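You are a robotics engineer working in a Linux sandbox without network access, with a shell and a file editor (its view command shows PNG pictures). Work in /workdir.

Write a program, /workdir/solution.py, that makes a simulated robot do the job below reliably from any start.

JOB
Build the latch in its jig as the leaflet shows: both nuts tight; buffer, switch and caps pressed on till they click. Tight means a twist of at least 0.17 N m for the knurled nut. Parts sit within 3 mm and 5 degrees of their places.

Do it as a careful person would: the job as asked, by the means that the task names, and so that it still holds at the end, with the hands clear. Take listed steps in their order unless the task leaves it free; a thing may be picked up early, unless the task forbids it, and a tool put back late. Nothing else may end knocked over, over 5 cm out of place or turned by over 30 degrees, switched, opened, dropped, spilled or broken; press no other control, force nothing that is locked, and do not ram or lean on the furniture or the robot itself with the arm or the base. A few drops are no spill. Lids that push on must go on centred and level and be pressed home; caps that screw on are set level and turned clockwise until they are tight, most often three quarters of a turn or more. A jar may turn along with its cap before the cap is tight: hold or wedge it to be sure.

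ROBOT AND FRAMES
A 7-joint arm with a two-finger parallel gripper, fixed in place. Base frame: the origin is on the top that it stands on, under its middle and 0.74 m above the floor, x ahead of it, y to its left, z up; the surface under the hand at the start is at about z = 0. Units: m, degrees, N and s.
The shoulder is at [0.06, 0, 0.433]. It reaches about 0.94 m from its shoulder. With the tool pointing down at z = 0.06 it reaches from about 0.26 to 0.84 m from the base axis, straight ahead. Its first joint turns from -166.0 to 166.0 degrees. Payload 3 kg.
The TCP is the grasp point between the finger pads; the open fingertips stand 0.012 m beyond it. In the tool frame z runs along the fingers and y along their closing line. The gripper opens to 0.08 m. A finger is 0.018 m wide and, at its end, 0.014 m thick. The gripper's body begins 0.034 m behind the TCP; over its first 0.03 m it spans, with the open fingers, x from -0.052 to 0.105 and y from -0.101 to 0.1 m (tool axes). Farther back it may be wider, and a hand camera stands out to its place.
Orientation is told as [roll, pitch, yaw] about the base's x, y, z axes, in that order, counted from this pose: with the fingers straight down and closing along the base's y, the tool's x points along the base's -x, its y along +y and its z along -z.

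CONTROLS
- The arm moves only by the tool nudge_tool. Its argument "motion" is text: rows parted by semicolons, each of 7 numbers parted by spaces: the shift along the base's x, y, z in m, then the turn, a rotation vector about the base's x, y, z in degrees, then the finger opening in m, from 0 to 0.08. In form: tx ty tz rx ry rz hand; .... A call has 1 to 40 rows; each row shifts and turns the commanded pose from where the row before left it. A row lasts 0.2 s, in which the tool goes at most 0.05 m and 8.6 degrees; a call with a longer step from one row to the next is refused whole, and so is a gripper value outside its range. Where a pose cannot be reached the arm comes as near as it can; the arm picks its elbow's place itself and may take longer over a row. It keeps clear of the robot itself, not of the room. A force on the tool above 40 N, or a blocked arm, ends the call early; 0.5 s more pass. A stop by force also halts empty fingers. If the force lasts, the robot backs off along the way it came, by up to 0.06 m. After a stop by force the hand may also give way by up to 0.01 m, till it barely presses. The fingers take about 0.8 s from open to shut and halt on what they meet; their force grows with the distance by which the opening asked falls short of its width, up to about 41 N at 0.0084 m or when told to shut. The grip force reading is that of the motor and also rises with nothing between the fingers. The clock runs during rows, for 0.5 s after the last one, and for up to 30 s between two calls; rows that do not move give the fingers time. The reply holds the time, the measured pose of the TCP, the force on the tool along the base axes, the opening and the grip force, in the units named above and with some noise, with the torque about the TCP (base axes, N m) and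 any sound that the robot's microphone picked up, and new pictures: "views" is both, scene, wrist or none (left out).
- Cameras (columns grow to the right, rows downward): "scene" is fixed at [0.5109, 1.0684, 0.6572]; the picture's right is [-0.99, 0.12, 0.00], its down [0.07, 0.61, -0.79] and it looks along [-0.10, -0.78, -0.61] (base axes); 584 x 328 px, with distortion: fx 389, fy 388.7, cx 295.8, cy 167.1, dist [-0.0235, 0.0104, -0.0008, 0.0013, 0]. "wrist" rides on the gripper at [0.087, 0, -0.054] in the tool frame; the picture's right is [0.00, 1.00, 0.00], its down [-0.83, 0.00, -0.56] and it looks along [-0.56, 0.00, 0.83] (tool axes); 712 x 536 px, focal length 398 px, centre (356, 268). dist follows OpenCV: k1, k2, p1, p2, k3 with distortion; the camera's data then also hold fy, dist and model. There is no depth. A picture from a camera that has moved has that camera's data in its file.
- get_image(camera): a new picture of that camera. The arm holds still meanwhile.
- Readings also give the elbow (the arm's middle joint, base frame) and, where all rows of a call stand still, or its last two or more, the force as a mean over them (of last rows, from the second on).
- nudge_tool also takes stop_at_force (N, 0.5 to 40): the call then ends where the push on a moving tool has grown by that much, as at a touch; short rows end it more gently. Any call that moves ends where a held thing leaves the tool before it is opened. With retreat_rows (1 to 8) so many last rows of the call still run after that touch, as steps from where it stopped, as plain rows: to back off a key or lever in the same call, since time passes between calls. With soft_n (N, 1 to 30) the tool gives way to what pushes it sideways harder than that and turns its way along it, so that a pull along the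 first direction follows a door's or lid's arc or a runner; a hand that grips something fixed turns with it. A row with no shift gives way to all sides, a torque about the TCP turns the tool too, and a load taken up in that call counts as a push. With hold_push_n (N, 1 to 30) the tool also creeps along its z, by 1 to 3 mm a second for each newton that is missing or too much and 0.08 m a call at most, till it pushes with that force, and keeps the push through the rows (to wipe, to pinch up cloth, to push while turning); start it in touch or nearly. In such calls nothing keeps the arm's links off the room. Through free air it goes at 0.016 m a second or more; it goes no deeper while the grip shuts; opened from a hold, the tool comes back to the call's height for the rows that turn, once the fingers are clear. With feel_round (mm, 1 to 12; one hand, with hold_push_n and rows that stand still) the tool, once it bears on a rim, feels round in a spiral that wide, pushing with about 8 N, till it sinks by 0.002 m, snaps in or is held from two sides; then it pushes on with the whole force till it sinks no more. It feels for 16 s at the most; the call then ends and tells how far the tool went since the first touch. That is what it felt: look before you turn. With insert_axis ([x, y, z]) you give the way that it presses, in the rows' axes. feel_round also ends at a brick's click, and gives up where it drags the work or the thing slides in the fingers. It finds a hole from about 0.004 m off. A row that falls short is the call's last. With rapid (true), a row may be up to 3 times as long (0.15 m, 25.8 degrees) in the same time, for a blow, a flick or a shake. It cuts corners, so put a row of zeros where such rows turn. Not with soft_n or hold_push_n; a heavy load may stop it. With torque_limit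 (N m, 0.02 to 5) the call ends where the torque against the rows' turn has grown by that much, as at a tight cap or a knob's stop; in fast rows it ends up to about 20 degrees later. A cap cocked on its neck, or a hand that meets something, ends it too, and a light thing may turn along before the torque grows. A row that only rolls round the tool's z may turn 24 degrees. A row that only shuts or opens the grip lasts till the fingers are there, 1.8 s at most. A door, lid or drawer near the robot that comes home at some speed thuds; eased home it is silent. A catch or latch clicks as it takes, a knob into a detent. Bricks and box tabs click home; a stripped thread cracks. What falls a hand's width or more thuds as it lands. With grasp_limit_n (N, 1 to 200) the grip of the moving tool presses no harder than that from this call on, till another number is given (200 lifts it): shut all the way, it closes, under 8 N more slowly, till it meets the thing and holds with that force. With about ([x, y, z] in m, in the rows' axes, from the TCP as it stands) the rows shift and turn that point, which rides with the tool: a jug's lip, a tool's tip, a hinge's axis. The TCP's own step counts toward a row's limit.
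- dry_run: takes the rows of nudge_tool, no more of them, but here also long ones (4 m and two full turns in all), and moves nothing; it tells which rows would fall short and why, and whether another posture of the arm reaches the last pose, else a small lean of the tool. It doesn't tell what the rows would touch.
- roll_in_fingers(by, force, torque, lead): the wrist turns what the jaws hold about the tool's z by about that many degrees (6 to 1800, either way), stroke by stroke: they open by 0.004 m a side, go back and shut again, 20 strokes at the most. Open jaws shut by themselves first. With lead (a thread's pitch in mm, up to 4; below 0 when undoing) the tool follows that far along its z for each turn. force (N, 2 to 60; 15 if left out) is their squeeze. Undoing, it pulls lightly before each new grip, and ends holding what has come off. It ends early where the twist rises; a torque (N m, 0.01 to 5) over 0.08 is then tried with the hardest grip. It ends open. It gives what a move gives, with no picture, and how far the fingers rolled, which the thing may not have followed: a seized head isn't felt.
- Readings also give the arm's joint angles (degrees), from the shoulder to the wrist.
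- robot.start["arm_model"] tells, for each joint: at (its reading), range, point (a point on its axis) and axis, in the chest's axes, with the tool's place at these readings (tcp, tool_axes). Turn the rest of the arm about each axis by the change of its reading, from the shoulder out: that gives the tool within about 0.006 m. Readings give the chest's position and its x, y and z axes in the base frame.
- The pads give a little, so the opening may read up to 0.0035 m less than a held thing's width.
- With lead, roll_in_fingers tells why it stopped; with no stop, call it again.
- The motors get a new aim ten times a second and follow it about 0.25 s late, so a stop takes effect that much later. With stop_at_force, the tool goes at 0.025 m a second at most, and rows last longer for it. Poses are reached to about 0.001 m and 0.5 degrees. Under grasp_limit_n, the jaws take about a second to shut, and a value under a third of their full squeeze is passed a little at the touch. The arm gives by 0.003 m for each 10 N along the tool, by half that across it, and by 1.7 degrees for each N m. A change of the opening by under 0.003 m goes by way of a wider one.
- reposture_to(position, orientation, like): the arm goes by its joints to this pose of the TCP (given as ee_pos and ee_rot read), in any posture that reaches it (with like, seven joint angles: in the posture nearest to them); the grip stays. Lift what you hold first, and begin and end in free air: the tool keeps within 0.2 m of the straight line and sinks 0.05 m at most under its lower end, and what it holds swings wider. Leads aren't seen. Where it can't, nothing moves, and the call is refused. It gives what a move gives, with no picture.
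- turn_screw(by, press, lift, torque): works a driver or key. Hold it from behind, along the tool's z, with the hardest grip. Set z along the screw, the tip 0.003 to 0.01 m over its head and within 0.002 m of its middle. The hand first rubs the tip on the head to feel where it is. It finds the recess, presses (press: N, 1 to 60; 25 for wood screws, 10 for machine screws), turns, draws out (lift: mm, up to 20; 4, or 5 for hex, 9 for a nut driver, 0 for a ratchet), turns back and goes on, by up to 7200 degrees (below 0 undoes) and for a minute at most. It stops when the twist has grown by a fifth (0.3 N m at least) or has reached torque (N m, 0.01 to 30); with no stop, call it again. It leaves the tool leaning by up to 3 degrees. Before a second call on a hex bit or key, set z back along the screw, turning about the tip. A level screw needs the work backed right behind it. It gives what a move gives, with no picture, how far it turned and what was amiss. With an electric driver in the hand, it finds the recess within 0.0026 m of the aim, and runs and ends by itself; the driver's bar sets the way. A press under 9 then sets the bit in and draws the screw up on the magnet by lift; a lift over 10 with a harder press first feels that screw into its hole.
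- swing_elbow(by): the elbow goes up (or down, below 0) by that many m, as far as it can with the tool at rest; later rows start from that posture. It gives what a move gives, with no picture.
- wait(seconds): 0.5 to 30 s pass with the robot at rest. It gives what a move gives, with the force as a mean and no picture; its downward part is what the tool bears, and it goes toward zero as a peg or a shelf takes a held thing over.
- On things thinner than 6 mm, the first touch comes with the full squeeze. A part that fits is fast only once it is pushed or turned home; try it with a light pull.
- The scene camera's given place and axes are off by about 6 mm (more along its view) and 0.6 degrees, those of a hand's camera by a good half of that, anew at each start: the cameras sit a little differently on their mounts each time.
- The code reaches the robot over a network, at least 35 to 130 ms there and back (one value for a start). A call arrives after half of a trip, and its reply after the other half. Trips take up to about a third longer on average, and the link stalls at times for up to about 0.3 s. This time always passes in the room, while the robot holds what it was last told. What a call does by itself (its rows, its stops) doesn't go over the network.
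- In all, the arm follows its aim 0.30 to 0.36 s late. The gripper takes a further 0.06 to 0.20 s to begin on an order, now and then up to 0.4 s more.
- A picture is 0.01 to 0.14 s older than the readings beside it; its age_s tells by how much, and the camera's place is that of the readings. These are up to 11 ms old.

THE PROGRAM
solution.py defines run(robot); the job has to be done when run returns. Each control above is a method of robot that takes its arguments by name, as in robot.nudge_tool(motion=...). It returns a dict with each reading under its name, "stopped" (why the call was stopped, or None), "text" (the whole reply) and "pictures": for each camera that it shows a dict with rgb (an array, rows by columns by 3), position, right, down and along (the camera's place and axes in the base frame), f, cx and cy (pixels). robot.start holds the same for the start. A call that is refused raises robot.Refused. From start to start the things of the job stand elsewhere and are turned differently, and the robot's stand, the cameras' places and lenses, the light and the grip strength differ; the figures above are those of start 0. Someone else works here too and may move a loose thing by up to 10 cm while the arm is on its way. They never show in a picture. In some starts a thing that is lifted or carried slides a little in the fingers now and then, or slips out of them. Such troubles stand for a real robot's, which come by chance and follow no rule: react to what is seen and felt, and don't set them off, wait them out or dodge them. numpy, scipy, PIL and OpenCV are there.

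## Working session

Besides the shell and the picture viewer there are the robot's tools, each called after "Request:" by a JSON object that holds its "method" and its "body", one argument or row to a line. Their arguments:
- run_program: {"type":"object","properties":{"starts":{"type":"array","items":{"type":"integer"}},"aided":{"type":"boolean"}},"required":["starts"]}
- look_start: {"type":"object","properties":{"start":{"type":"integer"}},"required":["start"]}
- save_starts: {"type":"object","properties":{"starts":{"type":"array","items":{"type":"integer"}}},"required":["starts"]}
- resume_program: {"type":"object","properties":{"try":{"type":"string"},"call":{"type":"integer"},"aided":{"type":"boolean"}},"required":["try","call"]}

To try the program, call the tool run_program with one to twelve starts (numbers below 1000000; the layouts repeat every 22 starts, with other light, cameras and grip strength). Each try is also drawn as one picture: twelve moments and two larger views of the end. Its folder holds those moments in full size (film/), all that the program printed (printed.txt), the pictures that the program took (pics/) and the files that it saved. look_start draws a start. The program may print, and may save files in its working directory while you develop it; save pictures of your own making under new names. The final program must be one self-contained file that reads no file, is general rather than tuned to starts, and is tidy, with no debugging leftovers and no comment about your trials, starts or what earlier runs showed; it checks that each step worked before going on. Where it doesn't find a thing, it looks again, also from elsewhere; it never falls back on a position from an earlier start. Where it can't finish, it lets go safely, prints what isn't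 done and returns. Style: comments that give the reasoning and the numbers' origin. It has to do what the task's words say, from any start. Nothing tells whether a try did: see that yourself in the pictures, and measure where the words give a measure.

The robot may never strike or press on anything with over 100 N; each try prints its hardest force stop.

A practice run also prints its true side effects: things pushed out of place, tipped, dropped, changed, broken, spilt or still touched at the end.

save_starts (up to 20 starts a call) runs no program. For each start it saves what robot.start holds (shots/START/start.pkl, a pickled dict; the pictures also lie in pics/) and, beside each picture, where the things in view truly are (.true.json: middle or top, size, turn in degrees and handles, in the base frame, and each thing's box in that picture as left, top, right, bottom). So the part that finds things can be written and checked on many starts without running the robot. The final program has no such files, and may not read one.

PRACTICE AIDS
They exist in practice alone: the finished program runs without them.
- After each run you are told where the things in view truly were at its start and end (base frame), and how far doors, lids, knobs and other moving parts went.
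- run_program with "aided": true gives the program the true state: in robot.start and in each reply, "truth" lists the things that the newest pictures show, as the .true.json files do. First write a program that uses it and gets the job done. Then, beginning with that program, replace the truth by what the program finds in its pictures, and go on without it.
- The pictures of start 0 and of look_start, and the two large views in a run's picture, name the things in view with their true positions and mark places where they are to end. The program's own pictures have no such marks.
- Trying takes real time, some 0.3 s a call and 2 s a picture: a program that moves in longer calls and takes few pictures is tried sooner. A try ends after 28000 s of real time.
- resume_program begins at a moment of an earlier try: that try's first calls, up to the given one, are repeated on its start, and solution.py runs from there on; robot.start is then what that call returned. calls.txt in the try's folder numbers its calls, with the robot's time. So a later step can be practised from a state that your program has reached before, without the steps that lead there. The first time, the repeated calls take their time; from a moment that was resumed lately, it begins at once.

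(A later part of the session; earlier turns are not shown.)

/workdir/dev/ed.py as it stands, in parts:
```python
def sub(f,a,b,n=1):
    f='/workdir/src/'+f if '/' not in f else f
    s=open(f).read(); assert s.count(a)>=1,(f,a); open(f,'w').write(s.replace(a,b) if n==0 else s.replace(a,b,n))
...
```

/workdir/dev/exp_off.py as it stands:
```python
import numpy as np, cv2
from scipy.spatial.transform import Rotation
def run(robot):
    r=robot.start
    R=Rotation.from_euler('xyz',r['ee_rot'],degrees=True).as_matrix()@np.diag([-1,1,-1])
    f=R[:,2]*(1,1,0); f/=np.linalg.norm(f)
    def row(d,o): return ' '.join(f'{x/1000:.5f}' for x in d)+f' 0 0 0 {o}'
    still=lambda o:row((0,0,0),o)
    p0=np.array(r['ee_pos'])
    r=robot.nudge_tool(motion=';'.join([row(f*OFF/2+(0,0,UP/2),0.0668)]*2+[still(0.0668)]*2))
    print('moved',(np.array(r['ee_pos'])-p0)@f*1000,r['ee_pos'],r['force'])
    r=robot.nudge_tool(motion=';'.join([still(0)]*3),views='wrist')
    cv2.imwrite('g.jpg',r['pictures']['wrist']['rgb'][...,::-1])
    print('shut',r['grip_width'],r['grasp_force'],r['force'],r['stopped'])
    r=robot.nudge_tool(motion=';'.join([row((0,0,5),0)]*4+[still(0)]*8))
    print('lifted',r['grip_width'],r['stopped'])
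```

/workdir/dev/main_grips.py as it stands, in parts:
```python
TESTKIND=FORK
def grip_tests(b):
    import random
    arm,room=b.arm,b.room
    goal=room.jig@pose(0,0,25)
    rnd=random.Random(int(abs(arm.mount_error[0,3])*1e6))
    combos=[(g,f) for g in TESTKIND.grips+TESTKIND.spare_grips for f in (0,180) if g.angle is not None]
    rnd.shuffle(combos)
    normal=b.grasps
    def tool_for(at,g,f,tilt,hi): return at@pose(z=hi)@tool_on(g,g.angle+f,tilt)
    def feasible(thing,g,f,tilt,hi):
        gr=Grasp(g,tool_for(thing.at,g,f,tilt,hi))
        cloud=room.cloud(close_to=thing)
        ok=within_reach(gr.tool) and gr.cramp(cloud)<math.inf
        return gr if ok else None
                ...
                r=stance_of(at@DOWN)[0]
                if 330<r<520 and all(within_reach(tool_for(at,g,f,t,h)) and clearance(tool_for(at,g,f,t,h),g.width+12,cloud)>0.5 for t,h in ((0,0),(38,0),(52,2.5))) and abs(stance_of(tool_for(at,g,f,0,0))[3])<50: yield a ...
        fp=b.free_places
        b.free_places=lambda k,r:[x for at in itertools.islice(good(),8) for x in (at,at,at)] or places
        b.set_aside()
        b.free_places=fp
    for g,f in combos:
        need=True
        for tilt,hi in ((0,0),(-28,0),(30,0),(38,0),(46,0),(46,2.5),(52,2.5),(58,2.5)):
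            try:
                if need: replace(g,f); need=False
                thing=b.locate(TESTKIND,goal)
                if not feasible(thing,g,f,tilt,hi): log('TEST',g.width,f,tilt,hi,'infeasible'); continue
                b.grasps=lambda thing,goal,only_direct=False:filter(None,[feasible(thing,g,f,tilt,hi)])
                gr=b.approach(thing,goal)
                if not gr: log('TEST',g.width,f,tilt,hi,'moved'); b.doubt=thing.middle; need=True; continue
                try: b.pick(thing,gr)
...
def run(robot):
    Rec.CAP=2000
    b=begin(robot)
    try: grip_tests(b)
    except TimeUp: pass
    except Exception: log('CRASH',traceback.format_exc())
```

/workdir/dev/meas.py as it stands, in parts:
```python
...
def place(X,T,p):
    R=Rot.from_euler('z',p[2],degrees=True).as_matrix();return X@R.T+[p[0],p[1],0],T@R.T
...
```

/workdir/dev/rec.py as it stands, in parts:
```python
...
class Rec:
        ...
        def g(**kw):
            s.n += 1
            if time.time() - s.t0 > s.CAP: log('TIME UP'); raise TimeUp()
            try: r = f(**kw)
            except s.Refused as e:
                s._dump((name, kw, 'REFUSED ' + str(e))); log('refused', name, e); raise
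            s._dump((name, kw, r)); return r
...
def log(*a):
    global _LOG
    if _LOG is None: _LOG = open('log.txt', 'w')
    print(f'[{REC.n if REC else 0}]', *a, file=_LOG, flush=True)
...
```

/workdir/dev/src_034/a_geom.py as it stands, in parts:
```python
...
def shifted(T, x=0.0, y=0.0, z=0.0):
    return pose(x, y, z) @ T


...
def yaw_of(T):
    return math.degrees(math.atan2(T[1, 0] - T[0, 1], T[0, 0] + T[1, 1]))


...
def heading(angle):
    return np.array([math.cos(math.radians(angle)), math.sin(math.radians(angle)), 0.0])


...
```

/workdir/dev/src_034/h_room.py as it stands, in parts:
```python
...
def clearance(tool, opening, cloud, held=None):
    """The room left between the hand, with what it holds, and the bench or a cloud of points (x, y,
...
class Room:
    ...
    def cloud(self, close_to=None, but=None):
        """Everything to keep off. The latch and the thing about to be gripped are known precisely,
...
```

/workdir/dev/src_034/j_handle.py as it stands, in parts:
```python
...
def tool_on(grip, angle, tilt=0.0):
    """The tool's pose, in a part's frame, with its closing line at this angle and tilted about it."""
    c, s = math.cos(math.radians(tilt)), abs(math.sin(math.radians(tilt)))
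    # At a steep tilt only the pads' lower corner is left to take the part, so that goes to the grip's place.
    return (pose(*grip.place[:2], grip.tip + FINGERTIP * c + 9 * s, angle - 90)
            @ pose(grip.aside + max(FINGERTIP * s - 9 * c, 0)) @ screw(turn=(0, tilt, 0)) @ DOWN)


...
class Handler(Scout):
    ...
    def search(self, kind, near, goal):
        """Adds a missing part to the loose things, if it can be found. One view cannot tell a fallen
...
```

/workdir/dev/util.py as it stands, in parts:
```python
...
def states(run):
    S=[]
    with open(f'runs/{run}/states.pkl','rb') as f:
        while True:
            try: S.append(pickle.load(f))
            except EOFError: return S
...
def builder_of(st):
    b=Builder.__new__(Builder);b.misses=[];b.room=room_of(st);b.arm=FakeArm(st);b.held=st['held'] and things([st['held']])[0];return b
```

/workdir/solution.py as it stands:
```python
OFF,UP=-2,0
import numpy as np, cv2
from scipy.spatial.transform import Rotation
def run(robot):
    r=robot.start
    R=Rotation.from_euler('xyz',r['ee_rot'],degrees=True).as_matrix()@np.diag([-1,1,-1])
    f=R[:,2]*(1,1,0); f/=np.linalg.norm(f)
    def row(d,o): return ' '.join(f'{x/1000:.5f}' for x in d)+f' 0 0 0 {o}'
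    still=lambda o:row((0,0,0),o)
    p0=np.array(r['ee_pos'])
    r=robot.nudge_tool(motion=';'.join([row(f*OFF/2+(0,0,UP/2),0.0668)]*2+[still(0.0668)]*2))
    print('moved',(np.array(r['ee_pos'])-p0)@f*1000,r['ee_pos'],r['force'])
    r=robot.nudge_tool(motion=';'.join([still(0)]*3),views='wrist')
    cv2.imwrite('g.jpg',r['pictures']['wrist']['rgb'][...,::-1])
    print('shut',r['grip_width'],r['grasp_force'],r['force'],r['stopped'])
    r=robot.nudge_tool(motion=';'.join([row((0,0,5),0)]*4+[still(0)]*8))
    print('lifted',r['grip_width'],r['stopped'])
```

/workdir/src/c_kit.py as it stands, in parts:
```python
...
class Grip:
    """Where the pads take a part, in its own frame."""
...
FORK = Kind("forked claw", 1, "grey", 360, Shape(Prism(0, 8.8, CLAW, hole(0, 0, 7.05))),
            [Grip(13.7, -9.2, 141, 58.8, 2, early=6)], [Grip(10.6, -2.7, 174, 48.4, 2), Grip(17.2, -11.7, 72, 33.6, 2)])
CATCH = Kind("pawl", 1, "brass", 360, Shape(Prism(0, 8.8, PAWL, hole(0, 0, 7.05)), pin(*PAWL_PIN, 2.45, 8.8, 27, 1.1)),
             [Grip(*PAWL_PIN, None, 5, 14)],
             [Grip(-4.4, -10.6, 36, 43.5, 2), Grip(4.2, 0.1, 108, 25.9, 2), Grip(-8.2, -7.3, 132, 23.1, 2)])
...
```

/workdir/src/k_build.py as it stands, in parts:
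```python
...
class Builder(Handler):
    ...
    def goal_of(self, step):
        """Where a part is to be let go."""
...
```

Request:
{"method": "resume_program", "body": {
  "try": "034_start68",
  "call": 137
}}

```text
start 68: the program ran to its end; ended at 306 s after 3 calls; force stops 0; side effects: none; picture: runs/051_start68/film.png
truly, at the start (base frame, m): back plate middle [0.793, 0.396, 0.019], turned 132.0 degrees; forked claw middle [0.15, 0.23, 0.005], turned 23.0 degrees; pawl middle [0.179, -0.083, 0.014], turned -67.0 degrees; flanged bush middle [0.486, 0.4, 0.01], turned -152.0 degrees; coil spring middle [0.27, 0.162, 0.004], turned -96.0 degrees; spacer sleeve middle [0.394, 0.118, 0.01], turned 129.0 degrees; flanged bush middle [0.703, 0.336, 0.01], turned -148.0 degrees; coil spring middle [0.344, 0.126, 0.004], turned -130.0 degrees; spacer sleeve middle [0.46, 0.338, 0.01], turned 97.0 degrees; cover plate middle [0.406, 0.007, 0.01], turned 61.0 degrees; release lever middle [0.379, -0.152, 0.011], turned 14.0 degrees; rubber buffer middle [0.341, 0.322, 0.008], turned -168.0 degrees; sensor switch middle [0.533, 0.492, 0.008], turned -115.0 degrees; knurled nut middle [0.368, 0.268, 0.008], turned -3.0 degrees; push cap middle [0.643, 0.238, 0.007], turned 138.0 degrees; knurled nut middle [0.284, 0.276, 0.008], turned -80.0 degrees
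truly, at the end (base frame, m): back plate middle [0.481, 0.227, 0.039], turned -135.0 degrees; forked claw middle [0.14, 0.208, 0.005], turned 43.0 degrees; pawl middle [0.179, -0.083, 0.014], turned -67.0 degrees; flanged bush middle [0.502, 0.245, 0.033], turned -23.0 degrees; coil spring middle [0.27, 0.162, 0.004], turned -96.0 degrees; spacer sleeve middle [0.394, 0.118, 0.01], turned 129.0 degrees; flanged bush middle [0.464, 0.201, 0.033], turned -104.0 degrees; coil spring middle [0.344, 0.126, 0.004], turned -130.0 degrees; spacer sleeve middle [0.46, 0.338, 0.01], turned 97.0 degrees; cover plate middle [0.406, 0.007, 0.01], turned 61.0 degrees; release lever middle [0.379, -0.152, 0.011], turned 14.0 degrees; rubber buffer middle [0.496, 0.217, 0.031], turned -7.0 degrees; sensor switch middle [0.508, 0.278, 0.031], turned -135.0 degrees; knurled nut middle [0.368, 0.268, 0.008], turned -3.0 degrees; push cap middle [0.643, 0.238, 0.007], turned 138.0 degrees; knurled nut middle [0.284, 0.276, 0.008], turned -80.0 degrees
moved -2.5311146557354265 [0.1538, 0.2346, 0.0195] [0.6, 0.4, 0.2]
shut 0.0 23.8 [-0.7, 0.1, -0.4] None
lifted 0.0 None
```

```bash
cd /workdir && (echo "OFF,UP=2.5,0"; cat dev/exp_off.py) > solution.py
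```

```text
(no output)
```

Request:
{"method": "resume_program", "body": {
  "try": "034_start68",
  "call": 137
}}

```text
start 68: the program ran to its end; ended at 306 s after 3 calls; force stops 0; side effects: latch claw is still touched; picture: runs/052_start68/film.png
truly, at the start (base frame, m): back plate middle [0.793, 0.396, 0.019], turned 132.0 degrees; forked claw middle [0.15, 0.23, 0.005], turned 23.0 degrees; pawl middle [0.179, -0.083, 0.014], turned -67.0 degrees; flanged bush middle [0.486, 0.4, 0.01], turned -152.0 degrees; coil spring middle [0.27, 0.162, 0.004], turned -96.0 degrees; spacer sleeve middle [0.394, 0.118, 0.01], turned 129.0 degrees; flanged bush middle [0.703, 0.336, 0.01], turned -148.0 degrees; coil spring middle [0.344, 0.126, 0.004], turned -130.0 degrees; spacer sleeve middle [0.46, 0.338, 0.01], turned 97.0 degrees; cover plate middle [0.406, 0.007, 0.01], turned 61.0 degrees; release lever middle [0.379, -0.152, 0.011], turned 14.0 degrees; rubber buffer middle [0.341, 0.322, 0.008], turned -168.0 degrees; sensor switch middle [0.533, 0.492, 0.008], turned -115.0 degrees; knurled nut middle [0.368, 0.268, 0.008], turned -3.0 degrees; push cap middle [0.643, 0.238, 0.007], turned 138.0 degrees; knurled nut middle [0.284, 0.276, 0.008], turned -80.0 degrees
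truly, at the end (base frame, m): back plate middle [0.481, 0.227, 0.039], turned -135.0 degrees; forked claw middle [0.151, 0.229, 0.024], turned 23.0 degrees; pawl middle [0.179, -0.083, 0.014], turned -67.0 degrees; flanged bush middle [0.502, 0.245, 0.033], turned -23.0 degrees; coil spring middle [0.27, 0.162, 0.004], turned -96.0 degrees; spacer sleeve middle [0.394, 0.118, 0.01], turned 129.0 degrees; flanged bush middle [0.464, 0.201, 0.033], turned -104.0 degrees; coil spring middle [0.344, 0.126, 0.004], turned -130.0 degrees; spacer sleeve middle [0.46, 0.338, 0.01], turned 97.0 degrees; cover plate middle [0.406, 0.007, 0.01], turned 61.0 degrees; release lever middle [0.379, -0.152, 0.011], turned 14.0 degrees; rubber buffer middle [0.496, 0.217, 0.031], turned -7.0 degrees; sensor switch middle [0.508, 0.278, 0.031], turned -135.0 degrees; knurled nut middle [0.368, 0.268, 0.008], turned -3.0 degrees; push cap middle [0.643, 0.238, 0.007], turned 138.0 degrees; knurled nut middle [0.284, 0.276, 0.008], turned -80.0 degrees
moved 2.0295044229125976 [0.1526, 0.2302, 0.0195] [0.6, 0.4, 0.2]
shut 0.0585 30.9 [-0.7, 0.0, 0.2] None
lifted 0.0585 None
```

```bash
cd /workdir && (echo "OFF,UP=5,0"; cat dev/exp_off.py) > solution.py
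```

```text
(no output)
```

Request:
{"method": "resume_program", "body": {
  "try": "034_start68",
  "call": 137
}}

```text
start 68: the program ran to its end; ended at 306 s after 3 calls; force stops 0; side effects: latch claw is still touched; picture: runs/053_start68/film.png
truly, at the start (base frame, m): back plate middle [0.793, 0.396, 0.019], turned 132.0 degrees; forked claw middle [0.15, 0.23, 0.005], turned 23.0 degrees; pawl middle [0.179, -0.083, 0.014], turned -67.0 degrees; flanged bush middle [0.486, 0.4, 0.01], turned -152.0 degrees; coil spring middle [0.27, 0.162, 0.004], turned -96.0 degrees; spacer sleeve middle [0.394, 0.118, 0.01], turned 129.0 degrees; flanged bush middle [0.703, 0.336, 0.01], turned -148.0 degrees; coil spring middle [0.344, 0.126, 0.004], turned -130.0 degrees; spacer sleeve middle [0.46, 0.338, 0.01], turned 97.0 degrees; cover plate middle [0.406, 0.007, 0.01], turned 61.0 degrees; release lever middle [0.379, -0.152, 0.011], turned 14.0 degrees; rubber buffer middle [0.341, 0.322, 0.008], turned -168.0 degrees; sensor switch middle [0.533, 0.492, 0.008], turned -115.0 degrees; knurled nut middle [0.368, 0.268, 0.008], turned -3.0 degrees; push cap middle [0.643, 0.238, 0.007], turned 138.0 degrees; knurled nut middle [0.284, 0.276, 0.008], turned -80.0 degrees
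truly, at the end (base frame, m): back plate middle [0.481, 0.227, 0.039], turned -135.0 degrees; forked claw middle [0.15, 0.229, 0.023], turned 23.0 degrees; pawl middle [0.179, -0.083, 0.014], turned -67.0 degrees; flanged bush middle [0.502, 0.245, 0.033], turned -23.0 degrees; coil spring middle [0.27, 0.162, 0.004], turned -96.0 degrees; spacer sleeve middle [0.394, 0.118, 0.01], turned 129.0 degrees; flanged bush middle [0.464, 0.201, 0.033], turned -104.0 degrees; coil spring middle [0.344, 0.126, 0.004], turned -130.0 degrees; spacer sleeve middle [0.46, 0.338, 0.01], turned 97.0 degrees; cover plate middle [0.406, 0.007, 0.01], turned 61.0 degrees; release lever middle [0.379, -0.152, 0.011], turned 14.0 degrees; rubber buffer middle [0.496, 0.217, 0.031], turned -7.0 degrees; sensor switch middle [0.508, 0.278, 0.031], turned -135.0 degrees; knurled nut middle [0.368, 0.268, 0.008], turned -3.0 degrees; push cap middle [0.643, 0.238, 0.007], turned 138.0 degrees; knurled nut middle [0.284, 0.276, 0.008], turned -80.0 degrees
moved 4.2985622906702625 [0.1524, 0.2279, 0.0194] [0.6, 0.4, 0.2]
shut 0.0579 30.5 [-0.8, -0.1, 0.3] None
lifted 0.0579 None
```

```bash
cd /workdir && python3 - <<'E'
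exec(open('/workdir/dev/ed.py').read())
sub('j_handle.py',"""    # At a steep tilt only the pads' lower corner is left to take the part, so that goes to the grip's place.
""","""    # At a steep tilt only the pads' lower corner is left to take the part. It goes 2 mm past the grip's
    # place, so that the squeeze pushes the part into the pads rather than out of them.
""")
sub('j_handle.py',"max(FINGERTIP * s - 9 * c, 0)","max(FINGERTIP * s - 9 * c - 2, 0)")
sub('dev/main_grips.py',"TESTKIND=FORK\ndef grip_tests(b):\n","def grip_tests(b):\n    TESTKIND=CATCH if abs(yaw_of(b.room.jig)+135)<3 else FORK\n    log('kind',TESTKIND.name)\n")
sub('dev/main_grips.py',"for g in TESTKIND.grips+TESTKIND.spare_grips for f in (0,180) if g.angle is not None]","for g in TESTKIND.grips+TESTKIND.spare_grips+[Grip(*PAWL_PIN,45,5,14)]*(TESTKIND is CATCH) for f in (0,180) if g.angle is not None]")
sub('dev/main_grips.py',"((0,0),(-28,0),(30,0),(38,0),(46,0),(46,2.5),(52,2.5),(58,2.5))","((0,0),(-28,0),(30,0),(38,0),(46,0),(46,2.5),(52,2.5),(58,2.5)) if TESTKIND is CATCH else ((46,0),(46,2.5),(52,2.5),(46,0),(46,2.5),(52,2.5),(52,2.5))")
sub('dev/main_grips.py',"Rec.CAP=2000","Rec.CAP=1200")
E
./build.sh dev/rec.py dev/main_grips.py
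```

```text
2361 solution.py
```

Request:
{"method": "run_program", "body": {
  "starts": [0,22,13,35]
}}

```text
start 0: the program ran to its end; ended at 1402 s after 720 calls; force stops 0; side effects: none; picture: runs/054_start0/film.png
truly, at the start (base frame, m): back plate middle [0.457, 0.548, 0.019], turned -99.0 degrees; forked claw middle [0.63, 0.275, 0.005], turned 109.0 degrees; pawl middle [0.362, 0.32, 0.014], turned 72.0 degrees; flanged bush middle [0.711, 0.427, 0.01], turned 153.0 degrees; coil spring middle [0.399, 0.403, 0.004], turned 165.0 degrees; spacer sleeve middle [0.346, 0.387, 0.01], turned 52.0 degrees; flanged bush middle [0.495, 0.191, 0.01], turned -69.0 degrees; coil spring middle [0.255, 0.319, 0.004], turned 179.0 degrees; spacer sleeve middle [0.654, 0.429, 0.01], turned 69.0 degrees; cover plate middle [0.259, 0.149, 0.01], turned -121.0 degrees; release lever middle [0.263, -0.15, 0.011], turned 120.0 degrees; rubber buffer middle [0.607, 0.53, 0.008], turned 52.0 degrees; sensor switch middle [0.405, 0.137, 0.008], turned -166.0 degrees; knurled nut middle [0.442, 0.086, 0.008], turned -173.0 degrees; push cap middle [0.559, 0.445, 0.007], turned -55.0 degrees; knurled nut middle [0.388, 0.001, 0.008], turned -128.0 degrees
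truly, at the end (base frame, m): back plate middle [0.457, 0.548, 0.019], turned -99.0 degrees; forked claw middle [0.63, 0.275, 0.005], turned 109.0 degrees; pawl middle [0.224, 0.44, 0.014], turned -20.0 degrees; flanged bush middle [0.711, 0.427, 0.01], turned 153.0 degrees; coil spring middle [0.399, 0.403, 0.004], turned 165.0 degrees; spacer sleeve middle [0.346, 0.387, 0.01], turned 52.0 degrees; flanged bush middle [0.495, 0.191, 0.01], turned -69.0 degrees; coil spring middle [0.255, 0.319, 0.004], turned 179.0 degrees; spacer sleeve middle [0.654, 0.429, 0.01], turned 69.0 degrees; cover plate middle [0.259, 0.149, 0.01], turned -121.0 degrees; release lever middle [0.263, -0.15, 0.011], turned 120.0 degrees; rubber buffer middle [0.607, 0.53, 0.008], turned 52.0 degrees; sensor switch middle [0.405, 0.137, 0.008], turned -166.0 degrees; knurled nut middle [0.442, 0.086, 0.008], turned -173.0 degrees; push cap middle [0.559, 0.445, 0.007], turned -55.0 degrees; knurled nut middle [0.388, 0.001, 0.008], turned -128.0 degrees

start 22: the program ran to its end; ended at 1442 s after 745 calls; force stops 0; side effects: latch pawl is still touched; picture: runs/054_start22/film.png
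truly, at the start (base frame, m): back plate middle [0.457, 0.548, 0.019], turned -99.0 degrees; forked claw middle [0.63, 0.275, 0.005], turned 109.0 degrees; pawl middle [0.362, 0.32, 0.014], turned 72.0 degrees; flanged bush middle [0.711, 0.427, 0.01], turned 153.0 degrees; coil spring middle [0.399, 0.403, 0.004], turned 165.0 degrees; spacer sleeve middle [0.346, 0.387, 0.01], turned 52.0 degrees; flanged bush middle [0.495, 0.191, 0.01], turned -69.0 degrees; coil spring middle [0.255, 0.319, 0.004], turned 179.0 degrees; spacer sleeve middle [0.654, 0.429, 0.01], turned 69.0 degrees; cover plate middle [0.259, 0.149, 0.01], turned -121.0 degrees; release lever middle [0.263, -0.15, 0.011], turned 120.0 degrees; rubber buffer middle [0.607, 0.53, 0.008], turned 52.0 degrees; sensor switch middle [0.405, 0.137, 0.008], turned -166.0 degrees; knurled nut middle [0.442, 0.086, 0.008], turned -173.0 degrees; push cap middle [0.559, 0.445, 0.007], turned -55.0 degrees; knurled nut middle [0.388, 0.001, 0.008], turned -128.0 degrees
truly, at the end (base frame, m): back plate middle [0.457, 0.548, 0.019], turned -99.0 degrees; forked claw middle [0.63, 0.275, 0.005], turned 109.0 degrees; pawl middle [0.25, 0.418, 0.044], turned 156.0 degrees; flanged bush middle [0.711, 0.427, 0.01], turned 153.0 degrees; coil spring middle [0.399, 0.403, 0.004], turned 165.0 degrees; spacer sleeve middle [0.346, 0.387, 0.01], turned 52.0 degrees; flanged bush middle [0.495, 0.191, 0.01], turned -69.0 degrees; spacer sleeve middle [0.654, 0.429, 0.01], turned 69.0 degrees; cover plate middle [0.259, 0.149, 0.01], turned -121.0 degrees; release lever middle [0.263, -0.15, 0.011], turned 120.0 degrees; rubber buffer middle [0.607, 0.53, 0.008], turned 52.0 degrees; sensor switch middle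 [0.405, 0.137, 0.008], turned -166.0 degrees; knurled nut middle [0.442, 0.086, 0.008], turned -173.0 degrees; push cap middle [0.559, 0.445, 0.007], turned -55.0 degrees; knurled nut middle [0.388, 0.001, 0.008], turned -128.0 degrees; push cap middle [0.333, 0.474, 0.007], turned -152.0 degrees

start 13: the program ran to its end; ended at 947 s after 485 calls; force stops 0; side effects: none; picture: runs/054_start13/film.png
truly, at the start (base frame, m): back plate middle [0.248, 0.321, 0.019], turned 152.0 degrees; forked claw middle [0.649, 0.124, 0.005], turned -162.0 degrees; pawl middle [0.866, 0.231, 0.014], turned -27.0 degrees; flanged bush middle [0.337, 0.133, 0.01], turned -35.0 degrees; coil spring middle [0.471, 0.327, 0.004], turned -75.0 degrees; spacer sleeve middle [0.137, 0.22, 0.01], turned -154.0 degrees; flanged bush middle [0.296, 0.168, 0.01], turned -90.0 degrees; coil spring middle [0.572, 0.319, 0.004], turned -40.0 degrees; spacer sleeve middle [0.389, 0.053, 0.01], turned -7.0 degrees; cover plate middle [0.697, 0.267, 0.01], turned -17.0 degrees; release lever middle [0.855, 0.144, 0.011], turned -94.0 degrees; rubber buffer middle [0.287, 0.214, 0.008], turned 102.0 degrees; sensor switch middle [0.365, 0.337, 0.008], turned -55.0 degrees; knurled nut middle [0.816, 0.065, 0.008], turned 157.0 degrees; push cap middle [0.743, 0.1, 0.007], turned 34.0 degrees; knurled nut middle [0.534, 0.042, 0.008], turned -32.0 degrees
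truly, at the end (base frame, m): back plate middle [0.248, 0.321, 0.019], turned 152.0 degrees; forked claw middle [0.528, 0.116, 0.005], turned 97.0 degrees; pawl middle [0.866, 0.231, 0.014], turned -27.0 degrees; coil spring middle [0.471, 0.327, 0.004], turned -75.0 degrees; coil spring middle [0.572, 0.319, 0.004], turned -40.0 degrees; spacer sleeve middle [0.389, 0.053, 0.01], turned -7.0 degrees; cover plate middle [0.697, 0.267, 0.01], turned -17.0 degrees; release lever middle [0.855, 0.144, 0.011], turned -94.0 degrees; sensor switch middle [0.365, 0.337, 0.008], turned -55.0 degrees; knurled nut middle [0.816, 0.065, 0.008], turned 157.0 degrees; push cap middle [0.743, 0.1, 0.007], turned 34.0 degrees; knurled nut middle [0.534, 0.042, 0.008], turned -32.0 degrees; leaflet middle [0.478, 0.549, 0.133], turned 7.0 degrees

start 35: the program ran to its end; ended at 1143 s after 681 calls; force stops 0; side effects: none; picture: runs/054_start35/film.png
truly, at the start (base frame, m): back plate middle [0.248, 0.321, 0.019], turned 152.0 degrees; forked claw middle [0.649, 0.124, 0.005], turned -162.0 degrees; pawl middle [0.866, 0.231, 0.014], turned -27.0 degrees; flanged bush middle [0.337, 0.133, 0.01], turned -35.0 degrees; coil spring middle [0.472, 0.327, 0.004], turned -75.0 degrees; spacer sleeve middle [0.137, 0.22, 0.01], turned -154.0 degrees; flanged bush middle [0.296, 0.168, 0.01], turned -90.0 degrees; coil spring middle [0.572, 0.319, 0.004], turned -40.0 degrees; spacer sleeve middle [0.389, 0.053, 0.01], turned -7.0 degrees; cover plate middle [0.697, 0.267, 0.01], turned -17.0 degrees; release lever middle [0.855, 0.144, 0.011], turned -94.0 degrees; sensor switch middle [0.365, 0.337, 0.008], turned -55.0 degrees; knurled nut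 middle [0.816, 0.065, 0.008], turned 157.0 degrees; push cap middle [0.743, 0.1, 0.007], turned 34.0 degrees; knurled nut middle [0.534, 0.042, 0.008], turned -32.0 degrees; push cap middle [0.296, 0.112, 0.007], turned 50.0 degrees
truly, at the end (base frame, m): forked claw middle [0.53, 0.097, 0.005], turned 178.0 degrees; pawl middle [0.866, 0.231, 0.014], turned -27.0 degrees; flanged bush middle [0.337, 0.133, 0.01], turned -35.0 degrees; coil spring middle [0.472, 0.327, 0.004], turned -75.0 degrees; spacer sleeve middle [0.137, 0.22, 0.01], turned -154.0 degrees; coil spring middle [0.572, 0.319, 0.004], turned -40.0 degrees; spacer sleeve middle [0.389, 0.053, 0.01], turned -7.0 degrees; cover plate middle [0.697, 0.267, 0.01], turned -17.0 degrees; release lever middle [0.855, 0.144, 0.011], turned -94.0 degrees; sensor switch middle [0.365, 0.337, 0.008], turned -55.0 degrees; knurled nut middle [0.816, 0.065, 0.008], turned 157.0 degrees; push cap middle [0.743, 0.1, 0.007], turned 34.0 degrees; knurled nut middle [0.46, 0.043, 0.008], turned -39.0 degrees; leaflet middle [0.479, 0.549, 0.133], turned 7.0 degrees
```

```bash
cd /workdir; cat > /tmp/t.py <<'E'
import glob,re,collections
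T=collections.defaultdict(lambda:collections.defaultdict(list))
for f in sorted(glob.glob('runs/054_*/log.txt')):
    for l in open(f):
        m=re.search(r'TEST ([\d.]+) (\d+) (-?\d+) ([\d.]+) (\w+)(.*)',l)
        if m:
            w,fl,t,h,res,rest=m.groups()
            s={'HELD':'H','LOST':'X','infeasible':'.','moved':'m','trouble':'t'}[res]
            if res=='LOST' and 'True' in rest: s='d'
            if res=='HELD':
                d=float(rest.split()[0]); s='H' if d>-1.5 else 'h'
                if rest.strip().endswith('False'): s='?'
            T[(float(w),int(fl))][(int(t),float(h))].append(s)
cols=[(0,0),(-28,0),(30,0),(38,0),(46,0),(46,2.5),(52,2.5),(58,2.5)]
print(' '*12,*[f'{str(c):10}' for c in cols])
for k in sorted(T): print(f'{str(k):12}',*[f"{''.join(T[k][c]):10}" for c in cols])
E
python3 /tmp/t.py; grep -hE "trouble|CRASH|40 N|stopped: .*force" runs/054_*/log.txt | cut -c1-200 | head -20;  grep -hE "TEST (5|43.5|25.9|23.1) " runs/054_start22/log.txt | cut -c1-130 | head -70
```

```text
             (0, 0)     (-28, 0)   (30, 0)    (38, 0)    (46, 0)    (46, 2.5)  (52, 2.5)  (58, 2.5) 
(5.0, 0)     HH         hH         HH         Hh         .h         .h         .H         .H        
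(5.0, 180)   H.         H.         H.         H.         ?.         H.         H.         H.        
(23.1, 0)    H          H          h          ?          X          X          X          .         
(23.1, 180)  HH         .h         Htm        XX         X          X          X          .         
(25.9, 0)    .H         ..         .h         .H         .h         .d         .h         ..        
(25.9, 180)  HH         Xh         h.         h.         h.         X.         .          .         
(33.6, 0)                                                t.HH       ..HH       ...HHH               
(33.6, 180)                                              HHHH       HHHH       HtHHHH               
(43.5, 0)    HH         hh         hh         dX         .h         .h         .X         .t        
(43.5, 180)  Hh         hh         hH         hh         h.         d.         t.         ..        
(48.4, 0)                                                ..HH       ..HX       ...HHX               
(48.4, 180)                                              HHHH       HHHH       HHHHHH               
(58.8, 0)                                                ..HH       ..HH       ...HHH               
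(58.8, 180)                                              HHHH       HXHH       tXtHHH               
[129] TEST 43.5 180 52 2.5 trouble a part slipped out of the fingers
[254] TEST 23.1 180 30 0 trouble a part slipped out of the fingers
[118] TEST 33.6 180 52 2.5 trouble a part slipped out of the fingers
[207] TEST 58.8 180 52 2.5 trouble a part slipped out of the fingers
[293] TEST 58.8 180 52 2.5 trouble a part slipped out of the fingers
[445] TEST 33.6 0 46 0 trouble a part slipped out of the fingers
[531] TEST 43.5 0 58 2.5 trouble a part slipped out of the fingers
[48] TEST 5 0 0 0 HELD -0.9 33.9 [-0.06 -0.01 -0.03] [-0.02 -0.16 -0.08] True
[61] TEST 5 0 -28 0 HELD -1.1 33.9 [ 0.49  0.1  -0.58] [-0.6   0.17 -0.02] True
[74] TEST 5 0 30 0 HELD -1.1 34.0 [-0.01 -0.06 -0.05] [-0.14 -0.02  0.2 ] True
[87] TEST 5 0 38 0 HELD -1.5 34.5 [-0.43 -0.06 -0.06] [ 0.26 -1.19 -0.28] True
[100] TEST 5 0 46 0 HELD -1.6 34.2 [-1.09  0.04 -0.19] [-0.1  -2.25  0.66] True
[113] TEST 5 0 46 2.5 HELD -1.6 33.6 [-1.09  0.19  0.23] [-0.33 -2.22  0.48] True
[126] TEST 5 0 52 2.5 HELD -1.0 33.7 [-0.07  0.05 -0.01] [ 0.25 -0.03 -0.07] True
[139] TEST 5 0 58 2.5 HELD -1.2 34.3 [-0.16 -0.01  0.14] [-0.03 -0.18  0.18] True
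[166] TEST 23.1 0 0 0 HELD -0.8 34.2 [ 0.03 -0.05 -0.05] [0.04 0.05 0.1 ] True
[179] TEST 23.1 0 -28 0 HELD -0.9 33.9 [ 0.06 -0.48 -0.77] [-0.03 -0.02  1.19] True
[192] TEST 23.1 0 30 0 HELD -1.9 33.7 [-0.42 -0.14  0.19] [-0.22 -0.    0.04] True
[205] TEST 23.1 0 38 0 HELD -9.3 33.8 [0. 0. 0.] [0. 0. 0.] False
[217] TEST 23.1 0 46 0 LOST False
[245] TEST 23.1 0 46 2.5 LOST False
[273] TEST 23.1 0 52 2.5 LOST False
[293] TEST 23.1 0 58 2.5 infeasible
[316] TEST 25.9 0 0 0 HELD -1.1 33.5 [-0.06  0.05  0.03] [-0.33  0.39  0.36] True
[320] TEST 25.9 0 -28 0 infeasible
[329] TEST 25.9 0 30 0 HELD -2.1 34.4 [-0.05  0.01  0.13] [-0.09  0.13 -0.09] True
[342] TEST 25.9 0 38 0 HELD -1.4 33.8 [-0.36 -0.12  0.21] [ 0.01 -0.23  0.16] True
[355] TEST 25.9 0 46 0 HELD -2.9 34.0 [-0.16 -0.21 -0.  ] [ 0.41 -0.16  0.85] True
[367] TEST 25.9 0 46 2.5 LOST True
[397] TEST 25.9 0 52 2.5 HELD -3.2 34.0 [-0.13  0.04  0.16] [0.09 0.28 0.05] True
[401] TEST 25.9 0 58 2.5 infeasible
[424] TEST 43.5 0 0 0 HELD -0.7 33.7 [ 0.11  0.01 -0.12] [-0.31 -0.16 -0.52] True
[437] TEST 43.5 0 -28 0 HELD -1.7 34.1 [ 0.68  0.04 -0.64] [-0.2   0.03 -0.41] True
[450] TEST 43.5 0 30 0 HELD -1.7 34.2 [ 0.21  0.02 -0.24] [-0.05 -0.44 -0.07] True
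[462] TEST 43.5 0 38 0 LOST False
[491] TEST 43.5 0 46 0 HELD -1.9 33.8 [-0.43  0.08  0.17] [-0.67 -0.77  1.1 ] True
[504] TEST 43.5 0 46 2.5 HELD -1.7 33.8 [-0.7   0.13  0.39] [-0.62 -1.34  1.47] True
[516] TEST 43.5 0 52 2.5 LOST False
[531] TEST 43.5 0 58 2.5 trouble a part slipped out of the fingers
[562] TEST 43.5 180 0 0 HELD -1.5 32.7 [ 0.41 -0.02 -0.3 ] [0.31 0.24 0.46] True
[575] TEST 43.5 180 -28 0 HELD -1.7 34.2 [ 0.15 -0.01 -0.52] [ 0.04 -1.58  0.67] True
[589] TEST 43.5 180 30 0 HELD -1.2 33.6 [-0.04 -0.04  0.04] [ 0.53  0.58 -0.3 ] True
[603] TEST 43.5 180 38 0 HELD -1.8 33.6 [ 0.2   0.01 -0.2 ] [0.19 0.37 0.05] True
[607] TEST 43.5 180 46 0 infeasible
[607] TEST 43.5 180 46 2.5 infeasible
[607] TEST 43.5 180 52 2.5 infeasible
[607] TEST 43.5 180 58 2.5 infeasible
[622] TEST 5 180 0 0 infeasible
[622] TEST 5 180 -28 0 infeasible
[622] TEST 5 180 30 0 infeasible
[622] TEST 5 180 38 0 infeasible
[622] TEST 5 180 46 0 infeasible
[622] TEST 5 180 46 2.5 infeasible
[622] TEST 5 180 52 2.5 infeasible
[622] TEST 5 180 58 2.5 infeasible
[645] TEST 25.9 180 0 0 HELD -0.9 34.1 [ 0.07 -0.01 -0.07] [ 0.04 -0.08 -0.06] True
[659] TEST 25.9 180 -28 0 HELD -2.6 33.9 [-0.04 -0.04 -0.  ] [ 0.37 -1.16 -0.05] True
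[663] TEST 25.9 180 30 0 infeasible
[663] TEST 25.9 180 38 0 infeasible
[663] TEST 25.9 180 46 0 infeasible
[663] TEST 25.9 180 46 2.5 infeasible
[663] TEST 25.9 180 52 2.5 infeasible
[663] TEST 25.9 180 58 2.5 infeasible
[687] TEST 23.1 180 0 0 HELD -0.9 33.9 [ 0.08  0.   -0.11] [-0.23  0.16 -0.18] True
[700] TEST 23.1 180 -28 0 HELD -5.0 33.5 [1.36 0.16 0.94] [-0.23 10.84  0.54] True
[708] TEST 23.1 180 30 0 moved
[730] TEST 23.1 180 38 0 LOST False
```

```bash
cd /workdir && for r in 054_start13 054_start35; do echo == $r; grep -E "TEST|MISSED|\] shut|lift|examined|heard" runs/$r/log.txt | grep -B2 -A2 -E "LOST|trouble" | cut -c1-170; done; echo; echo 050; grep -h -B3 "LOST True" runs/050_start13/log.txt | cut -c1-170
```

```text
== 054_start13
[106] TEST 33.6 180 46 2.5 HELD -1.0 43.3 [-0.28  0.23  0.36] [-0.24  0.31 -0.62] True
[116] shut 32.7 33.6 42.8 [0.0, 0.0, 0.1] middle [-14.    -2.22   6.77] moved [0.19 0.87 0.  ] [ 0.   -0.   -0.41] 0.57
[118] TEST 33.6 180 52 2.5 trouble a part slipped out of the fingers
[126] examined forked claw [532. 118.  48.] 3 (array([532.65, 115.68,   4.4 ]), 0, 0.75, True)
[132] shut 58.9 58.8 42.7 [1.5, 0.2, -0.2] middle [-0.17 -2.08  7.64] moved [-0.27  0.37  0.  ] [-0.   -0.   -0.55] 0.74
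--
[195] TEST 58.8 180 46 2.5 HELD -0.5 42.9 [-0.34 -0.03  0.12] [ 0.17 -0.34  0.12] True
[205] shut 58.4 58.8 43.3 [0.2, 0.3, 0.1] middle [-8.62 -1.92 10.22] moved [-0.51  1.   -0.  ] [-0.    0.   -0.08] 0.78
[207] TEST 58.8 180 52 2.5 trouble a part slipped out of the fingers
[215] examined forked claw [531. 121.  48.] 3 (array([528.94, 109.11,   4.4 ]), 0, 0.76, True)
[221] shut 58.1 58.8 43.0 [0.5, -1.0, 0.0] middle [-0.13 -2.   10.33] moved [ 1.01 -1.14  0.  ] [-0.   -0.   -0.26] 0.84
--
[238] TEST 58.8 180 46 0 HELD -0.2 42.7 [-0.4  -0.02  0.12] [ 0.17 -1.16  0.32] True
[250] MISSED forked claw [-0.38 -0.96  1.59] 67.2
[251] TEST 58.8 180 46 2.5 LOST False
[257] examined forked claw [526. 115.   4.] 3 (array([543.7 , 127.43,   4.4 ]), 0, 0.74, True)
[264] shut 58.4 58.8 43.2 [0.6, -0.5, 0.4] middle [-0.05 -2.04 10.92] moved [ 1.18 -0.28  0.  ] [-0.  -0.  -0.4] 0.78
[278] lift a part slipped out of the fingers
[278] TEST 58.8 180 52 2.5 LOST False
[284] examined forked claw [548. 116.   4.] 3 (array([562.08, 134.22,   4.4 ]), 0, 0.74, True)
[290] shut 47.9 48.4 41.9 [-0.2, -0.2, 0.4] middle [ 4.44 -2.13 10.1 ] moved [-0.12 -0.23  0.  ] [ 0.   -0.    0.15] 0.6
[293] TEST 58.8 180 52 2.5 trouble a part slipped out of the fingers
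[302] examined forked claw [550. 114.  44.] 3 (array([576.13,  93.7 ,   4.4 ]), 0, 0.74, True)
[308] shut 58.6 58.8 43.0 [0.1, -0.1, -0.3] middle [ 0.75 -2.    9.65] moved [0.44 0.16 0.  ] [-0.   -0.   -0.35] 0.75
--
[429] shut 58.3 58.8 42.9 [-0.6, 0.1, -0.7] middle [ 1.62 -1.96 10.88] moved [ 0.37 -0.43  0.  ] [-0.   -0.   -0.29] 0.82
[443] shut 33.8 33.6 43.4 [-0.4, -1.1, 0.4] middle [-3.56  1.96 13.47] moved [ 1.4  -0.51 -0.  ] [0.   0.   5.43] 0.65
[445] TEST 33.6 0 46 0 trouble a part slipped out of the fingers
[457] examined forked claw [545. 120.  46.] 3 (array([551.15, 124.1 ,   4.4 ]), 0, 0.78, True)
[463] shut 59.0 58.8 42.5 [-0.1, 0.5, -0.1] middle [-1.19  2.32  9.07] moved [ 0.14 -1.15  0.  ] [ 0.   -0.   -0.35] 0.64
== 054_start35
[304] TEST 48.4 0 46 0 HELD 0.0 31.1 [-0.47  0.05  0.01] [-0.12 -2.12 -0.15] True
[315] MISSED forked claw [-1.29  0.28  3.79] 56.7
[316] TEST 48.4 0 46 2.5 LOST False
[322] examined forked claw [529. 114.   4.] 3 (array([541.5 ,  83.13,   4.4 ]), 0, 0.74, True)
[328] shut 58.7 58.8 31.2 [0.3, 0.2, 0.2] middle [-0.07 -1.97 10.52] moved [ 1.38 -0.31  0.  ] [-0.   -0.   -0.32] 0.84
--
[345] TEST 48.4 0 52 2.5 HELD -0.3 31.0 [-0.5  -0.07  0.15] [ 0.2  -1.18  0.34] True
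[356] MISSED forked claw [0.16 0.11 4.02] 56.2
[357] TEST 48.4 0 52 2.5 LOST False
[363] examined forked claw [546.  79.   4.] 3 (array([555.66,  63.31,   4.4 ]), 0, 0.76, True)
[369] shut 58.5 58.8 31.9 [-0.1, -0.7, 0.5] middle [ 1.78 -2.06 10.5 ] moved [ 0.59 -1.1  -0.  ] [-0.   -0.   -0.12] 0.84

050
[796] shut 58.5 58.8 42.7 [0.3, 0.1, -0.2] middle [-5.32  2.4  10.34] moved [-0.04  0.01 -0.  ] [0.   0.   0.06] 0.71
[797]    stopped: stopped in row 3: the held thing left the tool; the commanded pose is now the measured one
[797] lift a part slipped out of the fingers
[798] TEST 58.8 0 30 0 LOST True
--
[825] shut 58.4 58.8 42.9 [-0.5, -0.6, -0.3] middle [-7.66  2.42  9.02] moved [ 0.18  0.21 -0.  ] [-0.    0.    0.05] 0.47
[826]    stopped: stopped in row 3: the held thing left the tool; the commanded pose is now the measured one
[826] lift a part slipped out of the fingers
[827] TEST 58.8 0 38 0 LOST True
--
[1070] shut 33.6 33.6 42.7 [0.0, 0.3, -0.7] middle [-11.2   -2.01   7.87] moved [ 0.5  -0.14  0.  ] [0.   0.   1.16] 0.65
[1071]    stopped: stopped in row 4: the held thing left the tool; the commanded pose is now the measured one
[1071] lift a part slipped out of the fingers
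[1072] TEST 33.6 180 30 0 LOST True
```

```bash
cd /workdir && python3 - <<'E'
exec(open('/workdir/dev/ed.py').read())
sub('j_handle.py',"""    # At a steep tilt only the pads' lower corner is left to take the part. It goes 2 mm past the grip's
    # place, so that the squeeze pushes the part into the pads rather than out of them.
""","""    # At a steep tilt only the pads' lower corner is left to take the part, so that goes to the grip's place.
""")
sub('j_handle.py',"max(FINGERTIP * s - 9 * c - 2, 0)","max(FINGERTIP * s - 9 * c, 0)")
E
cat > /tmp/a.py <<'E'
exec(open('/workdir/dev/util.py').read())
st=[s for n,t,s in states('048_start1015') if n==128][-1]
b=builder_of(st);goal=b.goal_of(STEPS[5]);cloud=b.room.cloud()
for v in (-3,-2,-1.5,-1,0,1,2):
    p=np.array([13.7,-9.2])+v*heading(51)[:2]
    g=Grip(*p,141,58.8,2,early=6)
    for f in (0,180):
        tool=goal@tool_on(g,141+f)
        print(v,p.round(1),f,[round(clearance(shifted(tool,z=e),g.width+3,cloud),1) for e in (0,1.5,3,4.5,6)],[round(clearance(shifted(tool,z=e),g.width+12,cloud),1) for e in (0,1.5,3,4.5,6)])
E
OMP_NUM_THREADS=1 python3 /tmp/a.py
```

```text
-3 [ 11.8 -11.5] 0 [-2.3, -0.8, 0.7, 1.6, 1.6] [-2.3, -0.8, 0.7, 1.6, 1.6]
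-3 [ 11.8 -11.5] 180 [-2.3, -0.8, 0.7, 1.6, 1.6] [-2.3, -0.8, 0.7, 1.6, 1.6]
-2 [ 12.4 -10.8] 0 [-2.3, -0.8, 0.7, 2.2, 2.6] [-2.3, -0.8, 0.7, 2.2, 2.6]
-2 [ 12.4 -10.8] 180 [-2.3, -0.8, 0.7, 2.2, 2.6] [-2.3, -0.8, 0.7, 2.2, 2.6]
-1.5 [ 12.8 -10.4] 0 [-2.3, -0.8, 0.7, 2.2, 3.1] [-2.3, -0.8, 0.7, 2.2, 3.1]
-1.5 [ 12.8 -10.4] 180 [-2.3, -0.8, 0.7, 2.2, 3.1] [-2.3, -0.8, 0.7, 2.2, 3.1]
-1 [ 13.1 -10. ] 0 [-2.3, -0.8, 0.7, 2.2, 3.6] [-2.3, -0.8, 0.7, 2.2, 3.6]
-1 [ 13.1 -10. ] 180 [-2.3, -0.8, 0.7, 2.2, 3.6] [-2.3, -0.8, 0.7, 2.2, 3.6]
0 [13.7 -9.2] 0 [-2.3, -0.8, 0.7, 2.2, 3.3] [-2.3, -0.8, 0.7, 2.2, 3.3]
0 [13.7 -9.2] 180 [-2.3, -0.8, 0.7, 2.2, 3.3] [-2.3, -0.8, 0.7, 2.2, 3.3]
1 [14.3 -8.4] 0 [-2.3, -0.8, 0.7, 2.2, 2.3] [-2.3, -0.8, 0.7, 2.2, 2.3]
1 [14.3 -8.4] 180 [-2.3, -0.8, 0.7, 2.2, 2.3] [-2.3, -0.8, 0.7, 2.2, 2.3]
2 [15.  -7.6] 0 [-2.3, -0.8, 0.7, 1.3, 1.3] [-2.3, -0.8, 0.7, 1.3, 1.3]
2 [15.  -7.6] 180 [-2.3, -0.8, 0.7, 1.3, 1.3] [-2.3, -0.8, 0.7, 1.3, 1.3]
```

```bash
cd /workdir && python3 - <<'E'
exec(open('/workdir/dev/ed.py').read())
sub('c_kit.py',"[Grip(13.7, -9.2, 141, 58.8, 2, early=6)], [Grip(10.6, -2.7, 174, 48.4, 2)","[Grip(13.1, -10, 141, 58.8, 2, early=6)], [Grip(10.7, -1.7, 174, 48.4, 2)")
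sub('dev/main_grips.py',"TESTKIND=CATCH if abs(yaw_of(b.room.jig)+135)<3 else FORK","TESTKIND=FORK")
sub('dev/main_grips.py',"((46,0),(46,2.5),(52,2.5),(46,0),(46,2.5),(52,2.5),(52,2.5))","((0,0),(38,0),(46,0),(46,2.5),(52,2.5),(46,2.5),(52,2.5),(52,2.5))")
E
./build.sh dev/rec.py dev/main_grips.py
```

```text
2360 solution.py
```

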